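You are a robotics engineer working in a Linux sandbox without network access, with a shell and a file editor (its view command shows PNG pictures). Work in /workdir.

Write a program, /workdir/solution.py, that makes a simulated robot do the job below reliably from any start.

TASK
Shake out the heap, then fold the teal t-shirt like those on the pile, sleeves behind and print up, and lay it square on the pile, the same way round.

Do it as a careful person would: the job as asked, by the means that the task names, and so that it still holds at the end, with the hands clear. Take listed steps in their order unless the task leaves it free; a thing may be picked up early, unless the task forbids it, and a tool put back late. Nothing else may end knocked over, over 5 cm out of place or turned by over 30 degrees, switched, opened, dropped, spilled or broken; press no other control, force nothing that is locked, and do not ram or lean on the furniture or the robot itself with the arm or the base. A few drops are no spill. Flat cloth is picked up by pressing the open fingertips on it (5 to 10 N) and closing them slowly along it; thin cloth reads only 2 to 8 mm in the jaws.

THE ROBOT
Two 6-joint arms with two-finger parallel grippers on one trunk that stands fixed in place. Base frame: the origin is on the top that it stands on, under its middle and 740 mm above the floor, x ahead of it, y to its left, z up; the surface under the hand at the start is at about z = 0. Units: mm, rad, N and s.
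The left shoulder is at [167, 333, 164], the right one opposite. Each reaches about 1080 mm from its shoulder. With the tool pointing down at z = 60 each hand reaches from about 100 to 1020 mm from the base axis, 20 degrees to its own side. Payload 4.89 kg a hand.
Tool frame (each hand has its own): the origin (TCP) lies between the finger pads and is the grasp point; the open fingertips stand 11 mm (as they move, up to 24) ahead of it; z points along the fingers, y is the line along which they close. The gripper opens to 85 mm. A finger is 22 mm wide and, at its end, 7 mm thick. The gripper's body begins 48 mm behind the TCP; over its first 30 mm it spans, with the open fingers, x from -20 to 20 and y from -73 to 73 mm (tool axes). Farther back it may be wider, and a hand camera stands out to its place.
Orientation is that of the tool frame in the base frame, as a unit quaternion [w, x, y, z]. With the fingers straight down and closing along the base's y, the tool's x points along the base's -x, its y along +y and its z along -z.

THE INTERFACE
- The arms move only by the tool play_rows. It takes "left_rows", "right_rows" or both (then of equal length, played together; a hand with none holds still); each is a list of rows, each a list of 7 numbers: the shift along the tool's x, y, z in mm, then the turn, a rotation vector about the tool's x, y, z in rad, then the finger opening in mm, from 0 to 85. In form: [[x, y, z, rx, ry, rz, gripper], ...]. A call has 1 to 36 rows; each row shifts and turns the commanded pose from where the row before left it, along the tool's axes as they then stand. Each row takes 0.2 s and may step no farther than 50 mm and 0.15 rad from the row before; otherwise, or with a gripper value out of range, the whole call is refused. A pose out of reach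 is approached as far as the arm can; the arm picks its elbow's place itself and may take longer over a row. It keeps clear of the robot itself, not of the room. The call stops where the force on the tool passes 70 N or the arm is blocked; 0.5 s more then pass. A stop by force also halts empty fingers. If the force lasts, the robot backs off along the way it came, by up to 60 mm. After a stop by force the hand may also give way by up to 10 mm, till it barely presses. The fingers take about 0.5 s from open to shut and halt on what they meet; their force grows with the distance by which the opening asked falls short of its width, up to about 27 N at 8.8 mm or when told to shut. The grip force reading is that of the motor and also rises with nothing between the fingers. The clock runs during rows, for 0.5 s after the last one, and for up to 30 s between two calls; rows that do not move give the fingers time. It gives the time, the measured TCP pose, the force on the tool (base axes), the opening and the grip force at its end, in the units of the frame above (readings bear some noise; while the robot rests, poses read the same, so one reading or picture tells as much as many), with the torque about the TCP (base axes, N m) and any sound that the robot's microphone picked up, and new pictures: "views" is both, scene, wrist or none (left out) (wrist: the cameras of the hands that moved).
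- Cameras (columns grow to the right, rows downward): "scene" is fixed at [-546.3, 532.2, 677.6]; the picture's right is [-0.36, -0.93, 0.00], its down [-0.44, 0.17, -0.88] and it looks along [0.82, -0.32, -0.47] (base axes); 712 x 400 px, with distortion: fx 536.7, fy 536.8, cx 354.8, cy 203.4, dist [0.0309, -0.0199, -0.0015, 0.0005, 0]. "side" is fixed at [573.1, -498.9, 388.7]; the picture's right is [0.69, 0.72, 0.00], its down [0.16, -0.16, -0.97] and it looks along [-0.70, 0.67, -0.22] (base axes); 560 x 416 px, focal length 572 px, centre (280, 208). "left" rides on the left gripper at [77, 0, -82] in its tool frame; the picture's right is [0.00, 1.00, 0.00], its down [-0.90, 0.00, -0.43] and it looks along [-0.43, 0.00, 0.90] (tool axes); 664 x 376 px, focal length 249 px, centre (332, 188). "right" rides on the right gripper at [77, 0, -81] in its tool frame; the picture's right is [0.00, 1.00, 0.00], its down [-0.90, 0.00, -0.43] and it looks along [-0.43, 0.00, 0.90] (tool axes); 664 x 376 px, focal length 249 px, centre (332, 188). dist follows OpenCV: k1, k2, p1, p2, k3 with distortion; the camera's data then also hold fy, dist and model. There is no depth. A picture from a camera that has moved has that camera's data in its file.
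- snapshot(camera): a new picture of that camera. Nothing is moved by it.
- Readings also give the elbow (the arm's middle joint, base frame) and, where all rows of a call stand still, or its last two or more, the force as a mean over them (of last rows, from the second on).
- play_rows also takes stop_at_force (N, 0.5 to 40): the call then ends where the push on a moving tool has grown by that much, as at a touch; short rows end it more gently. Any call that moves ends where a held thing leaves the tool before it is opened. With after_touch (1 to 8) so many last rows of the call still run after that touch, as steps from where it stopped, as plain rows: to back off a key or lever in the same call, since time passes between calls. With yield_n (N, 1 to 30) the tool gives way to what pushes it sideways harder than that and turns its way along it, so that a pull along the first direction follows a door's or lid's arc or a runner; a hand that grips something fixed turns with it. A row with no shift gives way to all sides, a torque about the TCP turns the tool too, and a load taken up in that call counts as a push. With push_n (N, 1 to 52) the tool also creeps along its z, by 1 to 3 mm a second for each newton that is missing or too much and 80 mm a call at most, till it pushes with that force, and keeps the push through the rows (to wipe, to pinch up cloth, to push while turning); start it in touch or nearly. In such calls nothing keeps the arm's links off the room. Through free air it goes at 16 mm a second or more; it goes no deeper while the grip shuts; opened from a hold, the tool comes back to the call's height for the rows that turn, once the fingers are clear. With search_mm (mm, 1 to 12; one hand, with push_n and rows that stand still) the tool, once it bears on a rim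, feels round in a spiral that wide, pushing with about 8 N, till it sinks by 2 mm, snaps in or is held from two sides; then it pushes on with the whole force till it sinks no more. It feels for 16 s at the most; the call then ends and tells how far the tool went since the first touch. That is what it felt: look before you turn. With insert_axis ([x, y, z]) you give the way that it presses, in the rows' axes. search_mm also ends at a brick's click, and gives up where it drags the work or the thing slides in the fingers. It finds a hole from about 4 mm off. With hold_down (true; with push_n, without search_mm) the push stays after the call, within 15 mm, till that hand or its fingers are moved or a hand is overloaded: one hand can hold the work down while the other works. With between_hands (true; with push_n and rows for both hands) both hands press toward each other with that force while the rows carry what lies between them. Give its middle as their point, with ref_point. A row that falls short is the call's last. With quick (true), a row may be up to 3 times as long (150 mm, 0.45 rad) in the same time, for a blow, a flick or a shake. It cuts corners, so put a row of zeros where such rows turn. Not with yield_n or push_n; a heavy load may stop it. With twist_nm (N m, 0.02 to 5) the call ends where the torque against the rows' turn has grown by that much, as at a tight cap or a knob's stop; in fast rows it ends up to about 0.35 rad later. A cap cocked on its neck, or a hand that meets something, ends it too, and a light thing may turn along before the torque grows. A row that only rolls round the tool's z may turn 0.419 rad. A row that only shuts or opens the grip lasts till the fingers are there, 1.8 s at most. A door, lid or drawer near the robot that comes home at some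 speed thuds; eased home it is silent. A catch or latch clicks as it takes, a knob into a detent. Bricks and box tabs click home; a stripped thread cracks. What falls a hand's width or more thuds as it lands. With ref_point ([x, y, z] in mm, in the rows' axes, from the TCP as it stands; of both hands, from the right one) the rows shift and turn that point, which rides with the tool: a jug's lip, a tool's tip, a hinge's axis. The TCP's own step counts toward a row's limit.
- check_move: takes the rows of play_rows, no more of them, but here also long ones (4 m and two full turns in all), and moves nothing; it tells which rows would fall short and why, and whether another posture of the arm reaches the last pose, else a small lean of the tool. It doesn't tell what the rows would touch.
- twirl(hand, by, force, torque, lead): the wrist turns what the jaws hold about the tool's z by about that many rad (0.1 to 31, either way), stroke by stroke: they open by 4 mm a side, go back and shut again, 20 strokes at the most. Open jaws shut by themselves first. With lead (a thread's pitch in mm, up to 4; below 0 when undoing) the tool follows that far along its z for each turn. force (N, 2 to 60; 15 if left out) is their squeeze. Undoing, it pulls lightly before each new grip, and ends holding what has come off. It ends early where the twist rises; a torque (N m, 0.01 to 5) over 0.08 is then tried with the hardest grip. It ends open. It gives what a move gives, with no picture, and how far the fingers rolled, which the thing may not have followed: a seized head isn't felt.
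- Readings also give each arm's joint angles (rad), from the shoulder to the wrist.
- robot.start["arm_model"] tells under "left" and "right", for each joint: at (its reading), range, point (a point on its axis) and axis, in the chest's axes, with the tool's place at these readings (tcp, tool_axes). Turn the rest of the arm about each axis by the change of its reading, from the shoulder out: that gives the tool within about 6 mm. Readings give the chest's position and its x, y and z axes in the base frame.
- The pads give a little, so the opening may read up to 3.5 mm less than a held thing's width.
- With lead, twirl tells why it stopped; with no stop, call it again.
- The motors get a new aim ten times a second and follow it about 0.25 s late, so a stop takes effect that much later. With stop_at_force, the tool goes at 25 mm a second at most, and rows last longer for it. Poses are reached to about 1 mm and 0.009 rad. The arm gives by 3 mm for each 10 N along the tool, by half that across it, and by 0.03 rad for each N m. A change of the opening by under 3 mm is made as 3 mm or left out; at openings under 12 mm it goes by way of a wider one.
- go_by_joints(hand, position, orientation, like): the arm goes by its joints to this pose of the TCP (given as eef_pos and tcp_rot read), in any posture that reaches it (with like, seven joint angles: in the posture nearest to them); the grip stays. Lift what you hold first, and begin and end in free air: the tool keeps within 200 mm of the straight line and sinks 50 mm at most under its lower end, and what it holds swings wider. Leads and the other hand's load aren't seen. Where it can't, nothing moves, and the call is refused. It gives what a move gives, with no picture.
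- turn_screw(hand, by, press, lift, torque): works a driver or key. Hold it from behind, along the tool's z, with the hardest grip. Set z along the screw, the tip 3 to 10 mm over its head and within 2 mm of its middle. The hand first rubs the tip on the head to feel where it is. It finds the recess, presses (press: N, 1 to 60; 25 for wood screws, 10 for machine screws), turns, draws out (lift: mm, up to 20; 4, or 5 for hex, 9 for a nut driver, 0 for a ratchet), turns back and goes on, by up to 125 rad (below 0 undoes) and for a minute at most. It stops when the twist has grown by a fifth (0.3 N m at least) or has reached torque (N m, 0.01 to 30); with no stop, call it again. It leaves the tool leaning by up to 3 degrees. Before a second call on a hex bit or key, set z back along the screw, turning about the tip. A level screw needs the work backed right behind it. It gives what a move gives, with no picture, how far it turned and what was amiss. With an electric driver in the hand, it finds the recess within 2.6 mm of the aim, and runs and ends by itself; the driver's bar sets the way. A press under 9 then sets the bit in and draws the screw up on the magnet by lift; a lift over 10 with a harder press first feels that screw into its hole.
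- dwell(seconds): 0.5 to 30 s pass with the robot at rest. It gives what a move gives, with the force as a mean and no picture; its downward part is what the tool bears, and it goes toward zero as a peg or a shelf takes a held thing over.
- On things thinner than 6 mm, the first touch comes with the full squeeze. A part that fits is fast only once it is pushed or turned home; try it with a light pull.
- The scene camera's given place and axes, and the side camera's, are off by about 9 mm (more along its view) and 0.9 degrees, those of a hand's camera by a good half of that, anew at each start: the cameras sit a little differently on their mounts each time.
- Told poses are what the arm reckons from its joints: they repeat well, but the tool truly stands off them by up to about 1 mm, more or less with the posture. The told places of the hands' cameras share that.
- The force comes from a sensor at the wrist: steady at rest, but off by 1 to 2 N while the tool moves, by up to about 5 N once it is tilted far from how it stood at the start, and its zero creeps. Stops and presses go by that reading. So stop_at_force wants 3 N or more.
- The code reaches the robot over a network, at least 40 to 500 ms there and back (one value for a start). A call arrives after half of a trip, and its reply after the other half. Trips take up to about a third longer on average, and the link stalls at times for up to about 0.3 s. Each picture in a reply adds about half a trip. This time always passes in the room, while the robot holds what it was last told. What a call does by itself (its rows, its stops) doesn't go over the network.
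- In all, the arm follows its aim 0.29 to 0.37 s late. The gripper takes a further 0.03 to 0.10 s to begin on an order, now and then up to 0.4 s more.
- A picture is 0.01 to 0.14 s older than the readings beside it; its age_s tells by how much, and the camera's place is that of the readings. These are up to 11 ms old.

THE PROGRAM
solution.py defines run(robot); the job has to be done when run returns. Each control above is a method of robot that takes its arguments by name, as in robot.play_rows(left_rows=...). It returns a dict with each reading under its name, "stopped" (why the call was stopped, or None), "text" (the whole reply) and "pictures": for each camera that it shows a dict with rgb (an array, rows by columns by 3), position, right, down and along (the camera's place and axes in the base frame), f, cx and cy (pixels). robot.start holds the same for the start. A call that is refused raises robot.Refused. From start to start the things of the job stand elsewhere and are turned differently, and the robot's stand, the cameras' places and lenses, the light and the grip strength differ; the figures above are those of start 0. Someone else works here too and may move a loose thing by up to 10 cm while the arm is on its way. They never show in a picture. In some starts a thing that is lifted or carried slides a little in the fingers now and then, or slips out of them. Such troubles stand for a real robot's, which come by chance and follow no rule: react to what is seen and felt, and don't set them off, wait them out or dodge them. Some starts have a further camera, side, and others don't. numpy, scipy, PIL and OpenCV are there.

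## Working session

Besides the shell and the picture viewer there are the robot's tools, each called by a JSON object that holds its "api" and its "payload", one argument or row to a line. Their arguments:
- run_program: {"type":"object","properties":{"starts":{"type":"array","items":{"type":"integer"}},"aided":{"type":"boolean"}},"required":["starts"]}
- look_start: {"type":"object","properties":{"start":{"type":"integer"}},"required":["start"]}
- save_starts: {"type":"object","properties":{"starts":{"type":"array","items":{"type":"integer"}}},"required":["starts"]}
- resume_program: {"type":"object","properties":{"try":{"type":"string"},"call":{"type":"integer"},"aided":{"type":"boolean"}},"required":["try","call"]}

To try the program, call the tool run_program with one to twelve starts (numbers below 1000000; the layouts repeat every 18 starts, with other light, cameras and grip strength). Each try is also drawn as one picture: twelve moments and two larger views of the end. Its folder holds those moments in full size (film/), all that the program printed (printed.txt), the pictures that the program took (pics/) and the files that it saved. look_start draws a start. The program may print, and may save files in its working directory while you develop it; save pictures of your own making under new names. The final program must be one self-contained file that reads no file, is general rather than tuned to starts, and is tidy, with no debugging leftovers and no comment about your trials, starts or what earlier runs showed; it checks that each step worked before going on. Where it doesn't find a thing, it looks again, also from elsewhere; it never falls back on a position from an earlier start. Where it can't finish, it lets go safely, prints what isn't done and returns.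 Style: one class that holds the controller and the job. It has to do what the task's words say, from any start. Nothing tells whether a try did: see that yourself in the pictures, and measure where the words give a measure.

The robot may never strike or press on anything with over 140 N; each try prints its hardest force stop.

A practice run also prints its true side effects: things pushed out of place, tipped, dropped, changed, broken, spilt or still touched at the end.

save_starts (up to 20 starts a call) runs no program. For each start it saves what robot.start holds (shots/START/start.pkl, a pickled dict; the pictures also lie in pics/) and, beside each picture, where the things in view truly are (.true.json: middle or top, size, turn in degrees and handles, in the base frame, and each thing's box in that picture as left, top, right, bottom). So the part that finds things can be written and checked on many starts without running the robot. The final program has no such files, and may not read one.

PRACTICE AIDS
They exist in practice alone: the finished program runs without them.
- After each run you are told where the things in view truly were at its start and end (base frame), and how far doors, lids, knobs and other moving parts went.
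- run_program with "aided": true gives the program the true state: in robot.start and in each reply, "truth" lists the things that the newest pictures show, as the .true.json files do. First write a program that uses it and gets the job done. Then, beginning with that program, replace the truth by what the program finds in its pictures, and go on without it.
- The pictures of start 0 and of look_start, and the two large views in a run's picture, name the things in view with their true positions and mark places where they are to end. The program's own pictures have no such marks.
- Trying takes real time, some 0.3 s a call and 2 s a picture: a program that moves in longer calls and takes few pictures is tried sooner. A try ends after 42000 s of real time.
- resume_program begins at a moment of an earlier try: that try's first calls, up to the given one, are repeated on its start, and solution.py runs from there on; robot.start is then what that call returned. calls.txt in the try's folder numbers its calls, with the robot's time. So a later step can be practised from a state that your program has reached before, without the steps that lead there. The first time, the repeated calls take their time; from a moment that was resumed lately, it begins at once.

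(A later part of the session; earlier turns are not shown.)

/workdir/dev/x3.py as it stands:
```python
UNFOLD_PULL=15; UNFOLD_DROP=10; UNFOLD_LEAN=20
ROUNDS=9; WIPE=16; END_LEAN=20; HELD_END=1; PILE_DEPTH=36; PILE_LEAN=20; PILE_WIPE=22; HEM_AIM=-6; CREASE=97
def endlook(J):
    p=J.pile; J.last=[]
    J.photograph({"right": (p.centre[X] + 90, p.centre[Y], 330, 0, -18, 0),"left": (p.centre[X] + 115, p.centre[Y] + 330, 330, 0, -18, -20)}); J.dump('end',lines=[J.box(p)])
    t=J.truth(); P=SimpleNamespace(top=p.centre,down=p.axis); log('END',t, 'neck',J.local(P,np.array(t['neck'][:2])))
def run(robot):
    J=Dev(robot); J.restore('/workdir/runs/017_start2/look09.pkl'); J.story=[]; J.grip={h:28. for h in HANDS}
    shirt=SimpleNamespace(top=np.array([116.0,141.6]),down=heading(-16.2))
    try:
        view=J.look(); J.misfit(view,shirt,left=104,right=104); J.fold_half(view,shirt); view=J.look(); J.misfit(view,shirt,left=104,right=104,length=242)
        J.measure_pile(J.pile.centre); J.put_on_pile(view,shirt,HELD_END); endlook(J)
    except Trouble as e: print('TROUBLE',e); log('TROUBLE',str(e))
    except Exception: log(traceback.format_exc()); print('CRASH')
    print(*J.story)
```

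```bash
cd /workdir; cat dev/d_job.py
```

```text
    # ------------------------------------------------------------------ shaking out and spreading

    def shake(self, hands):
        high = {h: self.pose(h) for h in hands}
        self.play({h: [self.vary(high[h], (0, 0, dz)) for dz in (-115, 0, -115, 0)] for h in hands}, step=149, check=False)
        self.check_hold(hands)

    def shake_out(self, view):
        """Lifts a bunched shirt by the corner that juts out most, shakes it and draws it out across the table."""

        def sequel(shut, spot_of):
            (hand, grasp), = shut.items()
            side = SIDE[hand]
            yaw = grasp[YAW] + 0.6 * wrap(90 * side - bearing(spot_of[hand].outward))
            return {hand: [self.vary(grasp, z=60), [max(grasp[X], 330), grasp[Y], 300, grasp[YAW], 0, 0, 0],
                           [430, self.middle - 130 * side, 570, yaw, 20, -20 * side, 0],
                           [470, self.middle - 230 * side, 540, yaw, 20, -25 * side, 0],
                           [520, self.middle + 150 * side, 70, yaw, 0, 0, 0], [530, self.middle + 200 * side, 22, yaw, 0, 0, 0]]}

        centre = view.cells.mean(0)
        for corner in sorted(view.corners, key=lambda c: c.share - 0.0012 * apart(c.point, centre) + 0.01 * self.random.normal()):
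            plan = self.plan_grasp([self.corner_spot(corner, 17, 45)], sequel)
            if plan:
                (hand, track), = plan.tracks.items()
                self.pinch(plan)
                self.play({hand: track[:3]}, step=90)
                self.shake([hand])
                self.play({hand: track[3:]}, step=70)
                self.held = [self.pose(hand)[:2]]
                self.release({hand: np.array([0.0, 8 * SIDE[hand]])})
                return
        raise Trouble("no corner of the heap is in reach")

    def lay_out(self, view, corners, end=None, go=(1.0, 0.0), length=470.0, sided=False):
        """Lifts the shirt by two corners, shakes it and lays it down, drawing it along `go` till they are at `end`.

        If `sided`, the first corner comes to lie on the left of `go`. Returns False if this is out of reach.
        """
        spots, go = [self.corner_spot(corner) for corner in corners], np.array(go)
        end = np.array([min(self.wall - 65, 680), self.middle]) if end is None else end
        line = across(go) if go[X] > 0.5 else -across(go)
        start, span = (spots[0].point + spots[1].point) / 2, apart(spots[0].point, spots[1].point)
        centre = np.array([np.clip(end[X] - 240 * go[X], 400, 450), end[Y] - 160 * go[Y]])

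        def sequel(shut, spot_of):
            first, last = wrap(bearing(spot_of["left"].point - spot_of["right"].point), 90), wrap(bearing(line), 90)
            if abs(first - 90) > 125 or (sided and spot_of["left" if go[X] > 0.5 else "right"] is not spots[0]):
                return None
            tracks = {h: [self.vary(shut[h], z=60)] for h in HANDS}
            for hand, grasp in shut.items():
                twist = 0.8 * wrap(first + 90 * (1 - SIDE[hand]) - bearing(spot_of[hand].outward))
                for part, z in ((0.15, 190), (0.4, 330), (0.7, 440), (1, 510)):
                    place = start + (centre - start) * part + SIDE[hand] * span / 2 * heading(first + (last - first) * part)
                    tracks[hand].append([*place, z, grasp[YAW] + (last - first + twist) * part, *grasp[LEAN] * (1 - part), 0])
                tracks[hand].append([*(place + end - centre), 20, tracks[hand][-1][YAW], 0, 0, 0])
            return tracks

        plan = self.plan_grasp(spots, sequel)
        if plan is None:
            return False
        self.pinch(plan)
        self.play({h: track[:-1] for h, track in plan.tracks.items()}, step=80)
        self.check_hold(HANDS)
        span = self.stretch(line) - 9
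        self.shake(HANDS)
        ends = {h: np.array([*(end + SIDE[h] * span / 2 * line), 12, plan.tracks[h][-1][YAW], 0, 0, 0]) for h in HANDS}
        self.play(self.lay_track(ends, go, length, 40), step=62)
        self.held = [self.pose(h)[:2] for h in HANDS]
        self.release({h: 14 * unit(go + 0.7 * SIDE[h] * line) for h in HANDS})
        return True

    def stretch(self, line):
        """Draws the hands apart till the cloth between them is taut, and returns how far apart they are."""
        now = self.poses()
        for reach in np.arange((620 - apart(now["left"], now["right"])) / 2, 5, -20):
            tracks = {h: [self.vary(now[h], SIDE[h] * reach * line)] for h in HANDS}
            if self.clearance(self.complete(tracks)) > -5:
                self.play(tracks, step=10, turn=8, check=False, stop_at_force=3)
                break
        self.check_hold(HANDS)
        return apart(self.pose("left"), self.pose("right"))

    def lay_track(self, ends, go, length, drag, tail=70.0):
        """Waypoints that let hanging cloth down, bottom first, and draw it along `go` till the hands are at `ends`."""
        top, inward = min(self.pose(h)[Z] - ends[h][Z] for h in HANDS), unit(ends["right"][:2] - ends["left"][:2])
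        for short, slack in sorted(itertools.product((0, 0.04, 0.08, 0.13, 0.2, 0.3, 0.45), (0, 12, 30, 60)), key=lambda pair: 250 * pair[0] + pair[1]):
            run = length + drag - length * short
            low = min(length + 3, run + 50, top)
            stations = [(run, top), (run, low)]
            stations += [(run + (tail - run) * part, low + (0.45 * tail - low) * part) for part in (0.3, 0.65, 1)] + [(0, 0)]
            tracks = {h: [self.vary(ends[h], (*(SIDE[h] * slack * inward - go * back), up)) for back, up in stations] for h in HANDS}
            for hand, track in tracks.items():
                for pose in track[:-1]:
                    pose[:2] += SIDE[hand] * inward * max(210 - apart(pose, self.base[hand]), 0)
            tracks = self.ease(tracks)
            if self.clearance(self.complete(tracks)) > -3 and self.permitted(tracks):
                return tracks
        raise Trouble("no room to lay the shirt down")

    def open_further(self, view):
        """Lays the shirt out by the two corners that promise to open it most."""
        bunched, ranked = view.area < 80000, []
        for a, b in itertools.combinations(view.corners, 2):
            span = apart(a.point, b.point)
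            share = ((view.cells - a.point) @ across(b.point - a.point) > 0).mean()
            score = min(span, 600 if bunched else 380) / 200 - 4 * (a.share + b.share) + 0.12 * self.random.normal()
            score -= 1.5 * (self.was_held(a) and self.was_held(b))
            score -= (1.0 if bunched else 4.0) * min(share, 1 - share) + 0.2 * (self.was_held(a) + self.was_held(b))
            if span > 170:
                ranked.append((score, a, b))
        if not any(self.lay_out(view, pair) for _, *pair in sorted(ranked, key=lambda entry: -entry[0])[:5]):
            self.shake_out(view)

    def lay_by_diagonal(self, view, hem):
        """Hangs the shirt up by a cuff and the hem's opposite corner, so that the other sleeve falls free."""
        cuffs = self.find_cuffs(view, hem)
        sides = sorted(cuffs, key=lambda side: apart(cuffs[side].point, self.landmark(hem, CUFF, side)))
        return any(self.lay_out(view, [cuffs[side], hem.corners[-side]]) for side in sides)

    def lay_by_cuffs(self, view, cuffs, flip, face_up):
        """Hangs the shirt up by both cuffs and lays it down again; the flap comes on top if it is turned over as `flip` says.

        It goes to the site if it then lies on its front and the arms can turn it that far. Else it is laid
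        crosswise, from where either hand can take either cuff.
        """
        middle = np.array([min(self.wall - 50, 720) - OUTLINE[CUFF, 1], self.middle])
        crosswise = [(middle + 135 * heading(angle), heading(angle), turn) for turn in (flip, not flip) for angle in (-90, 90)]
        if face_up == flip:
            straight = self.world(self.site, (138, 0)), -self.site.down, flip
        else:
            straight = np.array([min(self.wall - 145, 610), self.middle]), heading(0), flip
        return any(self.lay_out(view, [cuffs[1], cuffs[-1]][::1 if turn else -1], end, go, 365, sided=True)
                   for end, go, turn in [straight] + crosswise)

    def lay_by_sleeve(self, view, sleeve):
        """Takes the shirt by the cuff of a flat sleeve and by whatever lies where the other cuff should."""
        place = self.landmark(sleeve, CUFF, -sleeve.side)
        cuffs = {sleeve.side: sleeve.cuff, -sleeve.side: self.corner_near(view, place, 130) or self.rim_point(view, place)}
        return apart(cuffs[1].point, cuffs[-1].point) > 300 and self.lay_by_cuffs(view, cuffs, True, self.print_up(view, sleeve))

    def unfold(self, flap):
        """Turns the flap of the shoulders, which lies on top of the body, forward onto the table."""
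        down = across(unit(flap.crease[-1] - flap.crease[1]))
        spots, targets = [], []
        for side, edge in flap.edges.items():
            spot = self.flap_spot(edge, down, side)
            spots.append(spot)
            targets.append(spot.point - down * (2 * (spot.point - flap.crease[side]) @ down + UNFOLD_PULL))
        return self.fold(spots, targets, UNFOLD_DROP, UNFOLD_LEAN)

    def improve(self, view):
        """Does the one thing that brings the shirt nearer to lying flat on its front at the site.

        Returns the shirt's frame if there is nothing left to do.
        """
        sleeves, hem = self.find_sleeves(view), self.find_hem(view)
        if sleeves or hem:
            shirt = self.find_shirt(view, sleeves + [hem] * bool(hem))
            if self.lies_ready(view, shirt):
                return shirt
        if hem:
            cuffs, flap, face_up = self.find_cuffs(view, hem), self.find_flap(view, hem), self.print_up(view, hem)
            if min(side * self.local(hem, cuff.point)[1] for side, cuff in cuffs.items()) > 228:
                on_top = bool(flap and flap.on_top)
                if on_top and (face_up or self.at_site(hem)) and self.unfold(flap):
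                    return None
                if self.lay_by_cuffs(view, cuffs, not on_top, face_up):
                    return None
        if any(self.lay_by_sleeve(view, sleeve) for sleeve in sleeves) or (hem and self.lay_by_diagonal(view, hem)):
            return None
        if view.area < 60000 and max(apart(c.point, view.rim).max() for c in view.corners) < 330 and len(self.held) != 1:
            return self.shake_out(view)
        return self.open_further(view)

    def at_site(self, shirt):
        return apart(self.world(shirt, (240, 0)), self.world(self.site, (240, 0))) < 60 and shirt.down @ self.site.down > 0.95

    def lies_ready(self, view, shirt):
        off = self.misfit(view, shirt)
        flat = off.missing < 9000 and off.missing_middle < 1500 and off.excess < 3500
        return flat and self.at_site(shirt) and not self.print_up(view, shirt)

    def spread(self):
        """Works on the shirt till it lies smooth on its front at the site; returns how it then lies."""
        for _ in range(ROUNDS):
            try:
                view = self.look()
                shirt = self.improve(view)
                if shirt:
                    return view, shirt
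            except Trouble as trouble:
                self.recover(trouble)
        raise Trouble("the shirt could not be spread out")

    def flap_spot(self, edge, down, side):
        spot = self.edge_spot(edge, down, 1, 28, 0.0)
        spot.floor = 3 * LAYER
        return spot

    def recover(self, trouble):
        print("Trying again:", trouble)
        self.held = []
        self.let_go()

    def choose_site(self):
        """Picks where the shirt is to be folded: lengthwise, clear of the other things and within both hands' reach."""
        outline = np.array([np.multiply(point, [1, side]) for side in (1, -1) for point in (*OUTLINE[NECK:HEM + 1], (200, 250))])
        best = None
        for x, y, angle in itertools.product(range(130, 270, 10), range(-60, 300, 10), range(-32, 33, 4)):
            site = SimpleNamespace(top=np.array([x, y], float), down=heading(angle))
            cost = (np.maximum(48 - self.lookup(self.free, self.world(site, outline)), 0) ** 2).sum() / 10
            cost += abs(angle) * 0.5 + max(230 - x, 0) ** 2 / 200
            for hand, other in (HANDS, HANDS[::-1]):
                cost += max(self.world(site, (LENGTH + 35, 262 * SIDE[hand]))[X] - self.wall + 35, 0) ** 2 / 25
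                cost += max(apart(self.landmark(site, HEM, SIDE[hand]), self.base[other]) - 890, 0) ** 2 / 100
                cost += max(270 - apart(self.landmark(site, CUFF, SIDE[hand]), self.base[hand]), 0) ** 2 / 100
            if best is None or cost < best[0]:
                best = cost, site
        self.site = best[1]
        first, last = self.index((300, self.pile.centre[Y])), self.index((600, 0))
        self.middle = self.pile.centre[Y] + CELL * np.argmax(self.free[first[X]:last[X], first[Y]:].min(0))

    # ------------------------------------------------------------------ folding

    def take_edge(self, view, shirt, point, way, layers, depth):
        """The spot for taking the edge that is met from this point along `way`, both in the shirt's frame."""
        edge = self.reach(view, shirt, np.array(point, float), np.array(way, float))
        return self.edge_spot(self.world(shirt, edge), self.world(shirt, way) - shirt.top, layers, depth)

    def fold(self, spots, targets, drop, lean):
        """Pinches at the two spots and carries each over, in an arch, to its target. Returns False if this is out of reach."""

        def sequel(shut, spot_of):
            tracks = {}
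            for hand, grasp in shut.items():
                which = int(spot_of[hand] is spots[1])
                trip, away = targets[which] - spots[which].point, unit(spots[which].point - spots[1 - which].point)
                tracks[hand] = []
                for part, rise in ((0.04, 0.2), (0.27, 0.62), (0.5, 0.8), (0.73, 0.62), (0.93, 0.22), (1, 0)):
                    place = grasp[:2] + trip * part + 2 * away * min(1, 3 * rise)
                    z = grasp[Z] + 3 + (drop - 3 - grasp[Z]) * part + rise * np.linalg.norm(trip) / 2
                    tracks[hand].append([*place, z, grasp[YAW], *(grasp[LEAN] * (1 - part) - unit(trip) * lean * part), 0])
            return tracks

        plan = self.plan_grasp(spots, sequel)
        if plan is None:
            return False
        self.pinch(plan)
        self.play(plan.tracks, step=42, turn=12)
        self.check_hold(HANDS)
        self.release({h: -WIPE * spot.outward for h, spot in plan.spot_of.items()})
        return True

    def fold_side(self, view, shirt, side):
        """Folds one side of the shirt, sleeve and all, onto its back."""
        u, v = (self.local(shirt, view.rim) * [1, side]).T
        cuff, corner = u[(v - 0.2 * u).argmax()], u[(v + 1.5 * u).argmax()]
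        for below, above in ((14, 22), (36, 22), (14, 50), (58, 22), (40, 60)):
            spots = [self.take_edge(view, shirt, (at, 0), (0, side), 2, 26) for at in (cuff + below, corner - above)]
            places = [self.local(shirt, spot.point) for spot in spots]
            if self.fold(spots, [self.world(shirt, (u, side * (2 * CREASE + 6) - v)) for u, v in places], 14, END_LEAN):
                return True
        return False

    def end_spots(self, view, shirt, way, layers, depth):
        """Where to take the folded shirt at the two corners of its end towards `way`, down (1) or up (-1)."""
        u = np.percentile(way * self.local(shirt, view.cells)[:, 0], 80) * way
        sides = [self.reach(view, shirt, np.array([u, 0]), np.array([0, side]), 16)[1] - 24 * side for side in (1, -1)]
        return [self.take_edge(view, shirt, (u, v), (way, 0), layers, depth) for v in sides]

    def fold_half(self, view, shirt):
        """Folds the hem up onto the shoulders."""
        spots = self.end_spots(view, shirt, 1, 4, 30)
        shoulders = self.end_spots(view, shirt, -1, 4, 30)
        return self.fold(spots, [self.world(shirt, (HEM_AIM + 30, self.local(shirt, spot.point)[1])) for spot in shoulders], 20, END_LEAN)

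    def fold_up(self, view, shirt):
        """Folds both sides in and then the hem up, checking the outline after each fold; returns the last view."""
        half, limits = self.pile.width / 2 + 3, {}
        for fold, limit in ((lambda: self.fold_side(view, shirt, 1), {"left": half}),
                            (lambda: self.fold_side(view, shirt, -1), {"right": half}),
                            (lambda: self.fold_half(view, shirt), {"length": LENGTH / 2})):
            for tries_left in (2, 1, 0):
                try:
                    if not fold():
                        raise Trouble("a fold is out of reach")
                    break
                except Trouble as trouble:
                    self.recover(trouble)
                    view = self.look()
                    off = self.misfit(view, shirt, **limits)
                    if not tries_left or off.missing_middle > 2000 or off.missing > 10000 or off.excess > 4000:
                        raise
            view = self.look()
            limits.update(limit)
            off = self.misfit(view, shirt, **limits)
            if off.missing_middle > 3000 or off.excess > (4000 if len(limits) < 2 else 2000):
                raise Trouble("a fold has come out askew")
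        return view

    def put_on_pile(self, view, shirt, way):
        """Lifts the folded shirt by one end and lays it on the pile, print up."""
        pile = self.pile
        spots = self.end_spots(view, shirt, way, 8, PILE_DEPTH)
        block = self.rectangle(view.mask, shirt.down)
        start, span = (spots[0].point + spots[1].point) / 2, apart(spots[0].point, spots[1].point)
        inward, go = -way * shirt.down, -way * pile.axis
        inset = (block.centre - start) @ inward
        end, length = pile.centre + go * inset, inset + block.length / 2
        high = pile.top + length + 45

        def sequel(shut, spot_of):
            first = wrap(bearing(spot_of["left"].point - spot_of["right"].point), 90)
            turn = wrap(bearing(go) - bearing(inward))
            lifted, over = start + inward * length * 0.7, end - go * length * 0.6
            stations = [(start + inward * 12, 45, 0, 0), ((start + lifted) / 2, high * 0.55, 0, 0.3), (lifted, high, 0, 0.6),
                        ((lifted + over) / 2, high, 0.5, 0.8), (over, high, 1, 1), (end, pile.top + 20, 1, 1)]
            return {h: [[*(place + SIDE[h] * span / 2 * heading(first + turn * part)), z, grasp[YAW] + turn * part,
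                         *(grasp[LEAN] * (1 - tilt) - go * PILE_LEAN * tilt), 0] for place, z, part, tilt in stations]
                    for h, grasp in shut.items()}

        plan = self.plan_grasp(spots, sequel)
        if plan is None:
            return False
        self.pinch(plan)
        self.play({h: track[:-2] for h, track in plan.tracks.items()}, step=55, turn=14)
        self.check_hold(HANDS)
        ends = {h: np.array([*track[-1][:LEAN_X], *(-go * PILE_LEAN), 0]) for h, track in plan.tracks.items()}
        tracks = self.lay_track(ends, go, length, 15, 45)
        self.play({h: track[:1] for h, track in tracks.items()}, step=55, turn=14)
        self.play({h: track[1:] for h, track in tracks.items()}, step=42, turn=12)
        self.release({h: PILE_WIPE * go for h in HANDS})
        return True
```

```bash
cd /workdir; cat dev/dev.py; cat dev/x1.py; cat dev/build.sh; cat dev/looks.py; cat tmp/dry3.py; cat runs/017_start2/log.txt | tail -40; tail -12 runs/017_start2/calls.txt
```

```text
# =========================== development only ===========================
import os, time, pickle, traceback, glob
START = int(os.getcwd().split('start')[-1].split('_')[0]) if 'start' in os.getcwd() else -1
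def log(*a):
    with open('log.txt','a') as f: print(*[np.round(x,1).tolist() if isinstance(x,(np.ndarray,float)) else x for x in a],file=f)
class Dev(ShirtFolder):
    T0=time.time(); k=0
    def __init__(self,robot):
        super().__init__(robot); self.label=''; self.last=[]; self.marks=[]; self.story=[]
    def truth(self):
        for t in self.state.get('truth',[]):
            if t['name']=='teal t-shirt': return t
    def send(self,**call):
        super().send(**call); L=self.state
        log('#%d t=%.1f w=%d'%(self.robot._n-1,L['time_s'],time.time()-self.T0),(L['stopped'] or '').split(';')[0][:40],*[f"{h[0]}:{self.pose(h)[:6].round(1).tolist()} F{L[h+'_ft_force']} M{L[h+'_torque']} g{L[h+'_grip_width']}".replace(', ',',').replace('.0,',',') for h in HANDS],*[l[:140] for l in L['text'].split('\n') if 'reach' in l or 'sound' in l or 'leant' in l])
        t=self.truth()
        if t: log('   T',*[str(np.round(x).astype(int).tolist()).replace(', ',',') for x in (t['own_corners'],t['neck'])],t['lies_open'],t['top_z'])
    def photograph(self,goals):
        p=super().photograph(goals); self.last+=list(p.values()); return p
    def dump(self,label,**extra):
        self.k+=1
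        pics=[dict(rgb=p.rgb,position=p.place,right=p.axes[:,0],down=p.axes[:,1],along=p.axes[:,2],f=p.f,cx=p.centre[0],cy=p.centre[1]) for p in self.last[-6:]]
        keep={k:v for k,v in vars(self).items() if k not in ('robot','state','last','free','clutter','seen')}; keep['clutter']=np.packbits(self.clutter)
        pickle.dump(dict(pics=pics,truth=self.state.get('truth'),call=self.robot._n-1,label=label,self=keep,**extra),open('look%02d.pkl'%self.k,'wb')); log('dump',self.k,label); self.last=[]
    def note(self,**extra):
        f='look%02d.pkl'%self.k
        if os.path.exists(f):
            d=pickle.load(open(f,'rb'))
            for k,v in extra.items(): d[k]=d.get(k,[])+v
            pickle.dump(d,open(f,'wb'))
    def restore(self,f):
        d=pickle.load(open(f,'rb')); vars(self).update(d['self']); self.clutter=np.unpackbits(self.clutter)[:GRID_X.size].reshape(GRID_X.shape)>0
        self.free=self.distance(self.clutter|self.filled(self.box(self.pile,6))); return d
    def look(self):
        self.last=[]; v=super().look(); self.dump(self.label,mask=np.packbits(v.mask),ink=v.ink); t=self.truth() or {}
        log('LOOK area',v.area,'open',t.get('lies_open'),'top',t.get('top_z'),'ink',len(v.ink)); return v
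    def pinch(self,plan,*a,**k):
        log('PINCH',*[(h,p.round().astype(int).tolist()) for h,p in plan.grasps.items()]); self.note(marks=[p[:2] for p in plan.grasps.values()]); super().pinch(plan,*a,**k)
    def recover(self,t):
        log('TROUBLE',str(t)); print('T:',str(t)[:24],end='|'); self.label+='!'; self.story.append('!'); self.held=[]; self.let_go()
    def find_hem(self,v):
        h=super().find_hem(v); log('hem',h and (round(h.misfit),h.top.round().tolist(),round(bearing(h.down)))); return h
    def find_sleeves(self,v):
        s=super().find_sleeves(v); log('sleeves',[(x.side,round(x.score,2),x.cuff.point.tolist()) for x in s]); return s
    def find_shirt(self,v,g):
        s=super().find_shirt(v,g); log('shirt',s.top,round(bearing(s.down)),round(s.score,2))
        if s.score>0.45: self.note(lines=[self.world(s,np.vstack([OUTLINE,OUTLINE[::-1]*[1,-1]]))])
        self.frame=s; return s
    def misfit(self,v,s,**k):
        o=super().misfit(v,s,**k); log('misfit',list(k),o.missing,o.missing_middle,o.excess)
        if k: log('edges',*[[round(self.reach(v,s,np.array([u,0]),np.array([0,side]))[1]) for u in (40,120,200,350,450) if u<k.get('length',500)] for side in (1,-1)])
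        if 'length' in k:
            b=self.rectangle(v.mask,s.down); t=self.truth(); log('block',b.length,b.width,round(b.fill,2),*([self.local(s,np.array(t['own_corners'])[:,:2]),self.local(s,np.array(t['neck'][:2])),t['top_z']] if t else []))
        return o
    def find_flap(self,v,h):
        f=super().find_flap(v,h); log('flap',f and (np.round(f.contrasts,2).tolist(),[self.local(h,p).round().tolist() for p in (*f.crease.values(),*f.edges.values())]),'up',self.print_up(v,h)); return f
    def lay_track(self,ends,go,length,*a):
        t=super().lay_track(ends,go,length,*a); self.ran=round(apart(t['left'][0],t['left'][-1])); log('run',self.ran,'of',round(length)); return t
    def permitted(self,t):
        ok=super().permitted(t)
        if not ok: log('NOT PERMITTED')
        return ok
def _wrap(name,short):
    def f(self,*a,**k):
        log('>>',name); self.label=short; r=getattr(ShirtFolder,name)(self,*a,**k)
        if r is not False: self.story.append(short)
        return r
    setattr(Dev,name,f)
for _n,_s in (('shake_out','shake'),('open_further','open'),('lay_by_cuffs','cuffs'),('lay_by_diagonal','diag'),('unfold','unfold'),('fold_side','fold'),('fold_half','half'),('put_on_pile','pile')): _wrap(_n,_s)
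CROSS=(90,-90); CROSS_SHIFT=120; UNFOLD_PULL=15; UNFOLD_DROP=10; UNFOLD_LEAN=20
ROUNDS=9; WIPE=(13,20)[START%2]; END_LEAN=(12,25)[START//2%2]; HELD_END=(-1,-1,1)[START%3]; PILE_DEPTH=36; PILE_LEAN=35 if HELD_END<0 else 15; PILE_WIPE=22
def finish(J,view,shirt):
    p=J.pile
    for side in (1,-1):
        J.fold_side(view,shirt,side,104); view=J.look()
        log('edges',*[round(J.reach(view,shirt,np.array([u,0]),np.array([0,side]))[1]) for u in (40,120,240,350,450)])
    J.fold_half(view,shirt); view=J.look(); b=J.rectangle(view.mask,shirt.down); log('block',b.length,b.width,round(b.fill,2))
    J.put_on_pile(view,shirt,HELD_END) or J.put_on_pile(view,shirt,-HELD_END); J.last=[]
    J.photograph({"right": (p.centre[X] + 90, p.centre[Y], 330, 0, -18, 0),"left": (p.centre[X] + 115, p.centre[Y] + 330, 330, 0, -18, -20)}); J.dump('end',lines=[J.box(p)])
def run(robot):
    J=Dev(robot)
    try:
        J.survey(); J.choose_site(); p=J.pile
        log('pile',p.centre,bearing(p.axis),p.length,p.width,p.top,'wall',J.wall,'site',J.site.top,bearing(J.site.down),'middle',J.middle)
        finish(J,*J.spread())
    except Trouble as e: print('TROUBLE',e); log('TROUBLE',str(e))
    except Exception: log(traceback.format_exc()); print('CRASH')
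    print(*J.story)
cd /workdir; cat dev/a_arm.py dev/b_see.py dev/c_shirt.py dev/d_job.py dev/dev.py dev/$1.py > solution.py
"""usage: looks.py out cols res rundir[:k,k] ...   montage of merged plan views of the dumped looks"""
import sys, glob, pickle, numpy as np, cv2, os
sys.path.insert(0,'/workdir/dev')
import viz
def merged(pics,res,xr=(100,790),yr=(-330,520),z=2):
    xs=np.arange(xr[1],xr[0],-res); ys=np.arange(yr[1],yr[0],-res)
    X,Y=np.meshgrid(xs,ys,indexing='ij'); P=np.stack([X,Y,np.full_like(X,z)],-1)
    best=np.full(X.shape,1e9); out=np.zeros(X.shape+(3,),np.float32)
    for c in pics:
        d=P-c['position']; dep=np.maximum(d@c['along'],1); u=d@c['right']/dep; v=d@c['down']/dep
        col=c['cx']+c['f']*u-.5; row=c['cy']+c['f']*v-.5
        H,W=c['rgb'].shape[:2]
        valid=(col>0)&(col<W-1)&(row>0)&(row<H-1)&((v<0.13)|((np.abs(u)<0.27)&(v<0.62))|(v<0.13+0.62*(np.abs(u)-0.62)))
        im=cv2.remap(c['rgb'].astype('f4'),col.astype('f4'),row.astype('f4'),cv2.INTER_CUBIC)
        s=im[valid&(X>150)&(X<720)][::5]; g=s[np.ptp(s,axis=1)<0.3*s.max(1)]; im=im/np.median(g if len(g)>100 else s,axis=0)*170
        cost=np.where(valid,np.linalg.norm(d,axis=-1),1e8); m=cost<best; out[m]=im[m]; best=np.minimum(best,cost)
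    out[best>=1e8]*=0.3
    return (255*(out.clip(0,255)/255)**0.7).astype(np.uint8),(lambda p:(int((yr[1]-p[1])/res),int((xr[1]-p[0])/res)))
def tile(f,res,**k):
    d=pickle.load(open(f,'rb')); im,px=merged(d['pics'],res,**k); im=im.copy()
    for t in d.get('truth') or []:
        if t['name']=='teal t-shirt':
            for i,c in enumerate(t['own_corners']): cv2.circle(im,px(c),3,(255,0,0) if i<2 else (0,0,255),1)
            cv2.circle(im,px(t['neck']),3,(255,0,255),1)
    for p in d.get('marks',[]): cv2.drawMarker(im,px(p),(255,255,0),cv2.MARKER_CROSS,7)
    for l in d.get('lines',[]): cv2.polylines(im,[np.array([px(p) for p in l])],True,(255,255,0),1)
    cv2.putText(im,f.split('/')[-2][4:].replace('start','s')+':'+f[-6:-4]+' #%d'%d['call']+' '+d.get('label',''),(2,12),0,0.42,(0,0,0),1)
    return im
def montage(ims,cols,out):
    H=max(i.shape[0] for i in ims);W=max(i.shape[1] for i in ims); rows=-(-len(ims)//cols); M=np.zeros((rows*(H+2),cols*(W+2),3),np.uint8)
    for k,i in enumerate(ims): M[k//cols*(H+2):k//cols*(H+2)+i.shape[0],k%cols*(W+2):k%cols*(W+2)+i.shape[1]]=i
    viz.save(out,M)
if __name__=='__main__':
    out,cols,res=sys.argv[1],int(sys.argv[2]),float(sys.argv[3]); ims=[]
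    kw={}
    if os.environ.get('XR'): kw['xr']=eval(os.environ['XR'])
    if os.environ.get('YR'): kw['yr']=eval(os.environ['YR'])
    for a in sys.argv[4:]:
        r,_,ks=a.partition(':'); fs=sorted(glob.glob(r+'/look*.pkl'))
        if ks: fs=[fs[int(k)-1] if int(k)>0 else fs[int(k)] for k in ks.split(',') if abs(int(k))<=len(fs)]
        ims+=[tile(f,res,**kw) for f in fs]
        if os.environ.get('PAD'): ims+=[np.zeros((2,2,3),np.uint8)]*(-len(fs)%cols)
    montage(ims,cols,out)
import sys; A=sys.argv[1:]; sys.argv=['x']; sys.path.insert(0,'/workdir/tmp')
from dry2 import *
TEE=np.array([(122,274),(205,222),(199,178),(484,173),(484,-173),(199,-178),(205,-222),(122,-274)],float)
def tee(J,end,go,uv=TEE):
    sh=NS(top=np.array(end)+122*np.array(go),down=-np.array(go)); v=mkview(J,sh.top,bearing(sh.down),uv); return v,sh,J.find_cuffs(v,sh)
Dev.stretch=lambda J,line:550
_lo=Dev.lay_out
def lay_out(J,v,c,end=None,go=(1,0),*a,**k):
    ok=_lo(J,v,c,end,go,*a,**k)
    if ok: J.info+=' go%d'%bearing(go); J.lastlay=(end,np.array(go))
    return ok
Dev.lay_out=lay_out
def lay(J,r,name,src,flip,up,uv=TEE):
    v,sh,c=tee(J,*src,uv); J.lastlay=None
    step(J,r,name,lambda:J.lay_by_cuffs(v,c,flip,up)); return J.lastlay
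def unf(J,r,src):
    v,sh,c=tee(J,*src); fl=NS(crease={s:J.world(sh,(122,90*s)) for s in (1,-1)},edges={s:J.world(sh,(220,90*s)) for s in (1,-1)})
    step(J,r,'unfold',lambda:J.unfold(fl))
if __name__=='__main__':
  for s in map(int,A[1].split(',')):
    r,J=setup(s); sh=J.site; print('\ns',s,'site',J.site.top,round(bearing(J.site.down)),'free',*[round(float(J.lookup(J.free,J.landmark(sh,CUFF,k)))) for k in (1,-1)],end='')
    far=(np.array([min(J.wall-65,680),J.middle]),heading(0))
    if 'k' in A[0]: site=lay(J,r,'AK',far,True,True); site and unf(J,r,site)
    if 'a' in A[0]: a=lay(J,r,'AF',far,False,True); a and unf(J,r,a); a and lay(J,r,'>site',a,True,True,TEMPL)
    if 'c' in A[0]:
        c=lay(J,r,'BK',far,False,False); c and lay(J,r,'>site',c,True,True)
        c=lay(J,r,'BF',far,True,False); c and unf(J,r,c); c and lay(J,r,'>site',c,True,True,TEMPL)
    suite(J,r,A[0])
  print()
LOOK area 179296.0 open 1.0 top 22.0 ink 0
sleeves [(1, np.float64(0.81), [288.0, 368.0]), (-1, np.float64(0.71), [150.0, -154.0])]
hem (16, [111.0, 149.0], -17)
shirt [114.0, 141.1] -16 0.6 missing 2376.0 72.0 excess 56.0
>> fold_side
PINCH ('left', [285, 336, 0, -16, -6, 2, 0]) ('right', [597, 158, 0, -16, 0, 0, 0])
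#4 t=135.0 w=630  l:[286.1,353.5,24.8,-16,-6.9,0.2] F[-0.2,0.7,0.0] M[-0.11,-0.01,0.02] g33.1 r:[595.4,174.7,20.7,-16,-1.1,-1.5] F[0.3,0.4,0.8] M[-0.07,0.04,-0.01] g32.4
   T [[621,172,2],[514,-157,16],[155,-144,8],[277,359,7]] [125,122,2] 1.0 22.0
#5 t=136.5 w=647 stopped in row 5 (left hand): the force  l:[287.7,352.8,13.1,-16.5,-6.4,0.1] F[-0.4,-0.1,-0.5] M[0.01,-0.02,-0.02] g33.1 r:[599.1,174.5,10.1,-16,-0.6,-1.5] F[-0.2,0.5,-0.4] M[-0.1,-0.02,-0.04] g32.8
   T [[621,172,2],[514,-157,16],[155,-144,8],[277,359,7]] [125,122,2] 1.0 22.0
#6 t=137.9 w=668  l:[289.7,351.8,2.4,-16,-5.7,0.5] F[-0.4,0.1,1.5] M[-0.03,0.01,0.01] g33.1 r:[601.1,173.9,1.8,-16,-0.6,-1.5] F[-1,0.2,4.4] M[-0.08,-0.02,-0.05] g32.8
   T [[622,172,2],[514,-157,16],[155,-144,8],[277,359,5]] [125,122,2] 1.0 22.0
#7 t=140.3 w=725  l:[286.8,338.2,2.8,-15.8,-7.2,-4.4] F[0.6,1.1,5.1] M[-0.03,-0.01,0.0] g2.9 r:[598.8,159.8,2.5,-16,-1.3,-5.7] F[0.7,1.2,5.7] M[-0.11,0.01,-0.05] g2.5
   T [[614,156,6],[518,-155,15],[155,-144,8],[274,342,11]] [126,124,2] 1.0 22.0
#8 t=144.2 w=835  l:[208.9,78.6,12.1,-16.2,5.3,19.1] F[-0.2,0.7,0.4] M[-0.1,0.01,0.01] g2.9 r:[568.7,62.7,11.9,-16,5.5,18.6] F[-0.2,0.5,1.3] M[-0.1,0.02,0.0] g2.5
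   T [[583,57,16],[518,-155,16],[155,-144,8],[195,80,19]] [125,124,2] 0.7 26.0
#9 t=146.0 w=864  l:[205,63.6,61.5,-16.2,5.4,19.0] F[0,0.3,-1.0] M[-0.02,0.03,0.01] g28.8 r:[564.1,46.7,60.9,-16.1,5.4,19.0] F[0.4,0.5,0.5] M[-0.1,0.05,-0.01] g28.4
   T [[583,50,10],[518,-155,16],[155,-144,8],[196,69,15]] [125,124,2] 0.7 26.0
#10 t=147.9 w=867  l:[451.2,228.3,490.4,-0.1,-9.1,0.2] F[-0.3,-0.5,-0.2] M[0.04,-0.03,-0.01] g85.0 r:[448.9,-48.3,490.4,-0.3,-8.7,0.1] F[-0.2,0.4,0.0] M[-0.06,0,-0.06] g85.3
   T [[583,50,10],[518,-155,16],[155,-144,8],[196,69,15]] [125,124,2] 0.7 26.0
#11 t=149.2 w=868  l:[339.8,281.1,490.1,0.2,-23.9,-0.0] F[-0.1,0.2,-0.8] M[-0.02,0.06,-0.01] g85.0 r:[340.6,-99.7,490.4,0.4,-24.1,-0.2] F[0.5,0.9,-0.8] M[-0.11,0.13,0.02] g85.3
   T [[583,50,10],[518,-155,16],[155,-144,8],[196,69,15]] [125,124,2] 0.7 26.0
dump 9 fold
LOOK area 137948.0 open 0.7 top 26.0 ink 0
edges 97 101 102 104 109
>> fold_side
PINCH ('right', [177, -124, 0, -16, 0, 0, 0]) ('left', [511, -132, 0, -16, 0, 0, 0])
#13 t=152.2 w=872  l:[503.1,-148.7,22.4,-16.3,0,1.6] F[0,0.2,-0.2] M[-0.03,0.01,0.01] g32.4 r:[172.4,-139.3,23.3,-16.1,0.2,1.5] F[0.5,0.6,0.5] M[-0.09,0.06,-0.03] g33.5
   T [[583,50,10],[518,-155,16],[155,-144,8],[196,69,15]] [125,124,2] 0.7 26.0
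#14 t=154.2 w=911 stopped in row 5 (right hand): the force l:[507.5,-148.1,1.9,-16.3,0.7,1.4] F[-0.9,-0.2,1.2] M[0.03,-0.07,0.01] g32.8 r:[172.8,-139.2,1.7,-16.1,0.2,1.6] F[-0.1,-0.4,3.2] M[-0.01,-0.03,-0.02] g33.5
   T [[583,50,10],[524,-152,12],[155,-143,6],[196,69,15]] [125,124,2] 0.7 26.0
#15 t=156.6 w=993  l:[511.5,-134.3,2.2,-15.8,1.7,5.9] F[0.6,-1.1,5.3] M[0.03,-0.03,0.0] g2.9 r:[177.3,-126.2,2.6,-16.1,2.1,5.6] F[0.6,-1.1,5.5] M[0.01,0.1,-0.03] g2.5
   T [[583,47,10],[522,-140,17],[158,-125,13],[196,68,14]] [125,124,2] 0.7 26.0
#16 t=160.5 w=1111  l:[539,-32.9,11.1,-16.2,-5.7,-19.0] F[0.4,0,0.2] M[-0.02,0.07,-0.04] g2.5 r:[251.8,138.1,13.2,-16.2,-5.7,-19.0] F[0.1,-1.2,1.5] M[0.18,0.01,-0.06] g2.5
   T [[584,49,10],[552,-32,26],[234,144,28],[201,78,16]] [125,124,2] 0.5 29.0
#17 t=162.3 w=1147  l:[543.5,-17.3,59.8,-16.2,-5.7,-19.0] F[0.6,-0.5,-0.9] M[0,0.09,-0.07] g28.4 r:[257.2,153.8,62.8,-16.2,-5.6,-18.9] F[0.3,0.3,0.2] M[-0.06,0.06,-0.08] g28.4
   T [[584,49,10],[558,-30,16],[231,144,27],[200,75,16]] [125,124,2] 0.5 30.0
#18 t=163.5 w=1149  l:[539.8,-6.7,165.1,-15.6,-5.9,-18.5] F[0.7,-0.5,-0.5] M[0.04,0.08,-0.05] g42.5 r:[256.2,154.1,150.7,-16.2,-5.6,-18.9] F[-0.1,-0.1,0.5] M[-0.01,0,-0.06] g28.4 left hand out of reach, approached as far as the arm can: row 2 (row 2: the arm would meet the other arm; short by 89.0 mm and 0.087 rad)
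   T [[584,49,10],[558,-30,16],[231,144,27],[200,75,16]] [125,124,2] 0.5 30.0
TROUBLE a hand fell short
65 140.3 s play_rows
66 144.2 s play_rows
67 146.0 s play_rows
68 147.9 s play_rows
69 149.2 s play_rows
70 149.9 s check_move
71 152.2 s play_rows
72 154.2 s play_rows
73 156.6 s play_rows
74 160.5 s play_rows
75 162.3 s play_rows
76 163.5 s play_rows
```

```bash
cd /workdir; sed -i 's/116.0,141.6/114.0,141.1/; s/-16.2)/-16.1)/' dev/x3.py; sh dev/build.sh x3; python3 -c "import ast;ast.parse(open('solution.py').read())"; grep -n "log.txt" tmp/dry2.py
```

```text
6:if os.path.exists('log.txt'): os.remove('log.txt')
```

{"api": "resume_program", "payload": {
  "try": "017_start2",
  "call": 75,
  "aided": true
}}

```text
start 2: the program ran to its end; ended at 211 s after 31 calls; force stops 0; side effects: none; picture: runs/018_start2/film.png
truly, at the start (base frame, mm): teal t-shirt middle [194.0, 60.0, 35.0], its own corners (two of the hem, then the upper outer ends) [[113.0, 65.0, 2.0], [189.0, 83.0, 1.0], [211.0, -38.0, 1.0], [133.0, 133.0, 3.0]], the middle of its top edge [285.0, 7.0, 2.0], 17% lying open; boxed spool middle [660.0, 852.0, 315.0], turned 0.0 degrees; boxed spool middle [490.0, 850.0, 315.0], turned 0.0 degrees; boxed spool middle [405.0, 857.0, 315.0], turned 0.0 degrees; folded teal t-shirt middle [429.0, -318.0, 52.0], turned -101.0 degrees; folded teal t-shirt middle [438.0, -329.0, 31.0], turned -99.0 degrees; washing tub middle [394.0, 498.0, 30.0], turned -7.0 degrees; boxed spool middle [320.0, 853.0, 315.0], turned 0.0 degrees; folded teal t-shirt middle [433.0, -323.0, 10.0], turned -102.0 degrees
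truly, at the end (base frame, mm): teal t-shirt middle [432.0, -321.0, 74.0], its own corners (two of the hem, then the upper outer ends) [[552.0, -270.0, 66.0], [531.0, -410.0, 64.0], [474.0, -306.0, 69.0], [467.0, -362.0, 74.0]], the middle of its top edge [550.0, -339.0, 58.0], 28% lying open; folded teal t-shirt middle [429.0, -318.0, 52.0], turned -101.0 degrees; folded teal t-shirt middle [438.0, -329.0, 31.0], turned -99.0 degrees; folded teal t-shirt middle [433.0, -323.0, 10.0], turned -102.0 degrees
half pile
```

```bash
cd /workdir; cat runs/018_start2/log.txt | cut -c1-260; PAD=1 XR="(60,760)" YR="(-520,330)" python3 dev/looks.py tmp/m.png 3 1.6 runs/018_start2
```

```text
NOT PERMITTED
NOT PERMITTED
#4 t=165.2 w=309  l:[449.7,232,489.3,0.2,-8.4,-0.7] F[-0.4,-0.4,-0.1] M[0.07,-0.03,-0.02] g85.3 r:[450.2,-47.7,490.6,0.1,-8.9,-0.1] F[0.1,0,0.4] M[-0.04,0,-0.04] g85.3
   T [[584,49,10],[558,-30,16],[231,144,27],[200,75,16]] [125,124,2] 0.5 30.0
#6 t=167.7 w=312  l:[340.9,282.8,491.2,0.1,-24.4,0.3] F[-0.3,0.1,-0.5] M[-0.01,0,0.02] g85.3 r:[340.1,-98.9,490.5,0.1,-23.9,-0.1] F[-0.3,0.5,-0.3] M[-0.06,0,-0.02] g85.3
   T [[584,49,10],[558,-30,16],[231,144,27],[200,75,16]] [125,124,2] 0.5 30.0
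dump 10 fold
LOOK area 97588.0 open 0.5 top 30.0 ink 0
misfit ['left', 'right'] 400.0 400.0 0.0
edges [96, 102, 100, 104, 109] [-102, -107, -103, -102, -102]
>> fold_half
PINCH ('left', [577, 93, 0, -106, 0, 0, 0]) ('right', [533, -62, 0, 74, 0, 0, 0])
#9 t=170.5 w=315  l:[591.8,87.7,23.6,-106.4,-5.1,1.6] F[0.2,-0.1,-0.3] M[0.01,0.06,0.02] g37.4 r:[549.8,-66.6,24.1,73.6,-5,1.3] F[-0.3,-0.2,0.7] M[0.04,-0.06,-0.04] g37.1
   T [[584,49,10],[558,-30,16],[231,144,27],[200,75,16]] [125,124,2] 0.5 30.0
#10 t=172.3 w=331  l:[595.8,88.4,1.8,-105.8,-4.6,1.3] F[-0.7,-0.6,2.3] M[0.04,0.03,0.03] g37.4 r:[550.9,-66.9,1.1,74.2,-4.6,1.3] F[-0.5,0.2,5.2] M[0.02,0.1,-0.03] g37.4
   T [[584,49,10],[559,-29,16],[231,144,27],[200,75,16]] [125,124,2] 0.5 30.0
#11 t=174.7 w=371  l:[582.5,91.1,3,-106.4,-12.1,3.4] F[0.5,-0.6,6.5] M[-0.02,0.1,0.04] g7.9 r:[538.5,-61.9,3.5,73.6,-12.1,4.1] F[0.6,1.2,6.6] M[-0.05,-0.09,-0.06] g6.8
   T [[579,51,19],[557,-31,20],[238,143,26],[205,73,16]] [130,123,2] 0.5 29.0
#12 t=179.0 w=454  l:[162.4,207.9,18.8,-99.4,22.4,14.9] F[0.6,-0.1,0.9] M[-0.07,0.12,0.05] g3.6 r:[118,53.5,18.8,71.8,-0.5,3.6] F[0.2,0.5,1.9] M[-0.09,-0.06,0.0] g3.6
   T [[135,181,18],[111,81,30],[221,147,20],[194,75,12]] [122,129,2] 0.3 37.0
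#13 t=181.7 w=492  l:[147.1,211.5,68.2,-99.4,22.4,14.9] F[0.4,-0.1,-0.7] M[0.01,0,0.05] g29.5 r:[103,57.5,64,71.8,-0.6,3.5] F[-0.2,0.8,0.0] M[-0.14,-0.04,-0.05] g29.5
   T [[126,180,5],[102,88,7],[222,148,20],[195,75,12]] [120,128,2] 0.3 33.0
#15 t=183.8 w=494  l:[449.9,231.1,488.7,0,-9.1,0.1] F[-0.6,0,-0.9] M[0,-0.05,0.02] g85.0 r:[450.3,-48.4,488.8,-0,-8.8,0.2] F[-0.5,-0.2,-0.3] M[0,-0.06,-0.07] g85.3
   T [[126,180,5],[102,88,7],[222,148,20],[195,75,12]] [120,128,2] 0.3 33.0
#17 t=185.1 w=496  l:[340,280.6,491.7,0.2,-23.5,-0.4] F[-0.2,0.2,-0.3] M[-0.03,0.06,0.0] g85.0 r:[340.5,-99.3,490.9,-0.1,-23.9,-0.1] F[-0.1,0.5,-1.1] M[-0.07,0.09,0.02] g85.3
   T [[126,180,5],[102,88,7],[222,148,20],[195,75,12]] [120,128,2] 0.3 33.0
dump 11 half
LOOK area 49156.0 open 0.3 top 33.0 ink 0
misfit ['left', 'right', 'length'] 828.0 828.0 100.0
edges [104, 104, 104] [-105, -109, -104]
block 235.3 209.2 1.0 [[0.7, 40.7], [3.2, -54.3], [101.9, 36.6], [96.2, -41.0]] [9.4, -10.9] 33.0
#19 t=187.2 w=499  l:[546.3,9.1,415.8,-0.2,-18.6,-13.6] F[-0.4,0,-0.2] M[-0.02,-0.03,0.0] g85.0 r:[547.8,-321,418.8,0.2,-18.6,-0.0] F[-1.3,0.6,-0.8] M[-0.1,-0.12,-0.02] g85.3
   T [[126,180,5],[102,88,7],[222,148,20],[195,75,12]] [120,128,2] 0.3 33.0
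>> put_on_pile
PINCH ('left', [323, 163, 0, -106, 0, 0, 0]) ('right', [281, 9, 0, 74, 0, 0, 0])
#22 t=189.9 w=505  l:[342.9,156.4,27,-106,-9.9,2.9] F[0.5,-0.2,-0.2] M[0.03,0.08,0.01] g42.8 r:[303.2,3.1,25.7,73.8,-10,2.6] F[0.5,0.7,-0.2] M[-0.09,0.08,-0.02] g42.8
   T [[126,180,5],[102,88,7],[222,148,20],[195,75,12]] [120,128,2] 0.3 33.0
#23 t=191.7 w=542  l:[343.7,156.9,3.6,-105.9,-9.9,2.8] F[-0.3,-0.4,3.2] M[0.05,0,0.0] g43.2 r:[301.9,3.5,3,73.8,-9.2,3.1] F[-0.2,0.4,3.0] M[-0.06,0,-0.02] g43.2
   T [[127,181,5],[102,89,7],[223,148,20],[195,75,12]] [121,129,2] 0.3 31.0
#24 t=194.7 w=643  l:[333.3,159.6,7.5,-106.2,-17.3,4.6] F[-1.6,-2.6,8.6] M[-0.02,0.17,0.0] g7.9 r:[291.3,6.3,6.5,74,-17.6,5.0] F[-0.3,2.2,6.2] M[0.12,0.01,-0.08] g7.9
   T [[134,183,5],[108,89,7],[230,147,21],[199,74,12]] [125,129,2] 0.2 32.0
#25 t=198.3 w=740  l:[334.5,-24.2,302.3,-103.2,12.2,-1.6] F[-0.2,-0.3,-0.6] M[-0.09,0.04,-0.02] g7.2 r:[299.8,-180.4,304.2,76.7,12.4,-2.0] F[-0.6,0.8,1.1] M[0,0.01,-0.02] g7.2
   T [[309,-28,95],[288,-159,97],[303,-70,175],[309,-137,176]] [309,-106,94] 0.1 328.0
run 214 of 199
#27 t=201.5 w=847  l:[576.8,-265.3,303.7,-90.2,20,-3.5] F[0.2,0.1,-0.4] M[-0.11,0.09,-0.1] g7.2 r:[551.1,-421.3,303.5,79.1,19.8,-3.4] F[0,0.7,1.9] M[0,0.17,-0.04] g7.2
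   T [[566,-282,95],[553,-405,95],[559,-316,171],[567,-380,177]] [573,-351,93] 0.1 326.0
#28 t=204.6 w=995  l:[365.8,-227.1,83.2,-97.6,22.3,-0.8] F[1.6,-1.2,0.5] M[-0.04,0.11,0.01] g7.2 r:[339.3,-386,82.9,80,12.5,-6.3] F[1.4,1.1,2.6] M[0.02,0.12,-0.05] g7.2
   T [[551,-270,67],[531,-410,65],[474,-306,69],[466,-362,75]] [550,-339,59] 0.3 105.0
#29 t=207.3 w=1049  l:[343.7,-223.2,132.4,-97.6,22.4,-0.9] F[0.6,-0.2,-0.3] M[0.01,0.05,0.03] g33.1 r:[318,-383.8,129.7,80,12.3,-6.3] F[0.6,0.5,1.5] M[-0.06,0.12,-0.05] g33.1
   T [[552,-270,66],[531,-410,64],[474,-306,69],[467,-362,74]] [550,-339,58] 0.3 95.0
#31 t=210.5 w=1053  l:[547.5,8.9,330.2,-0,-17.9,-20.1] F[-0.2,-0.4,-0.6] M[0.03,-0.01,-0.02] g85.0 r:[521.6,-319.4,331.5,0,-17.7,-0.1] F[-0.4,0.5,-0.7] M[-0.07,-0.01,-0.04] g85.3
   T [[552,-270,66],[531,-410,64],[474,-306,69],[467,-362,74]] [550,-339,58] 0.3 95.0
dump 12 end
END {'name': 'teal t-shirt', 'centre': [432.0, -321.0, 74.0], 'corners': [[531.0, -444.0, 82.0], [550.0, -225.0, 75.0], [345.0, -203.0, 87.0], [312.0, -397.0, 84.0]], 'top_z': 95.0, 'own_corners': [[552.0, -270.0, 66.0], [531.0, -410.0, 64.0], [474.0, -306.0, 
```

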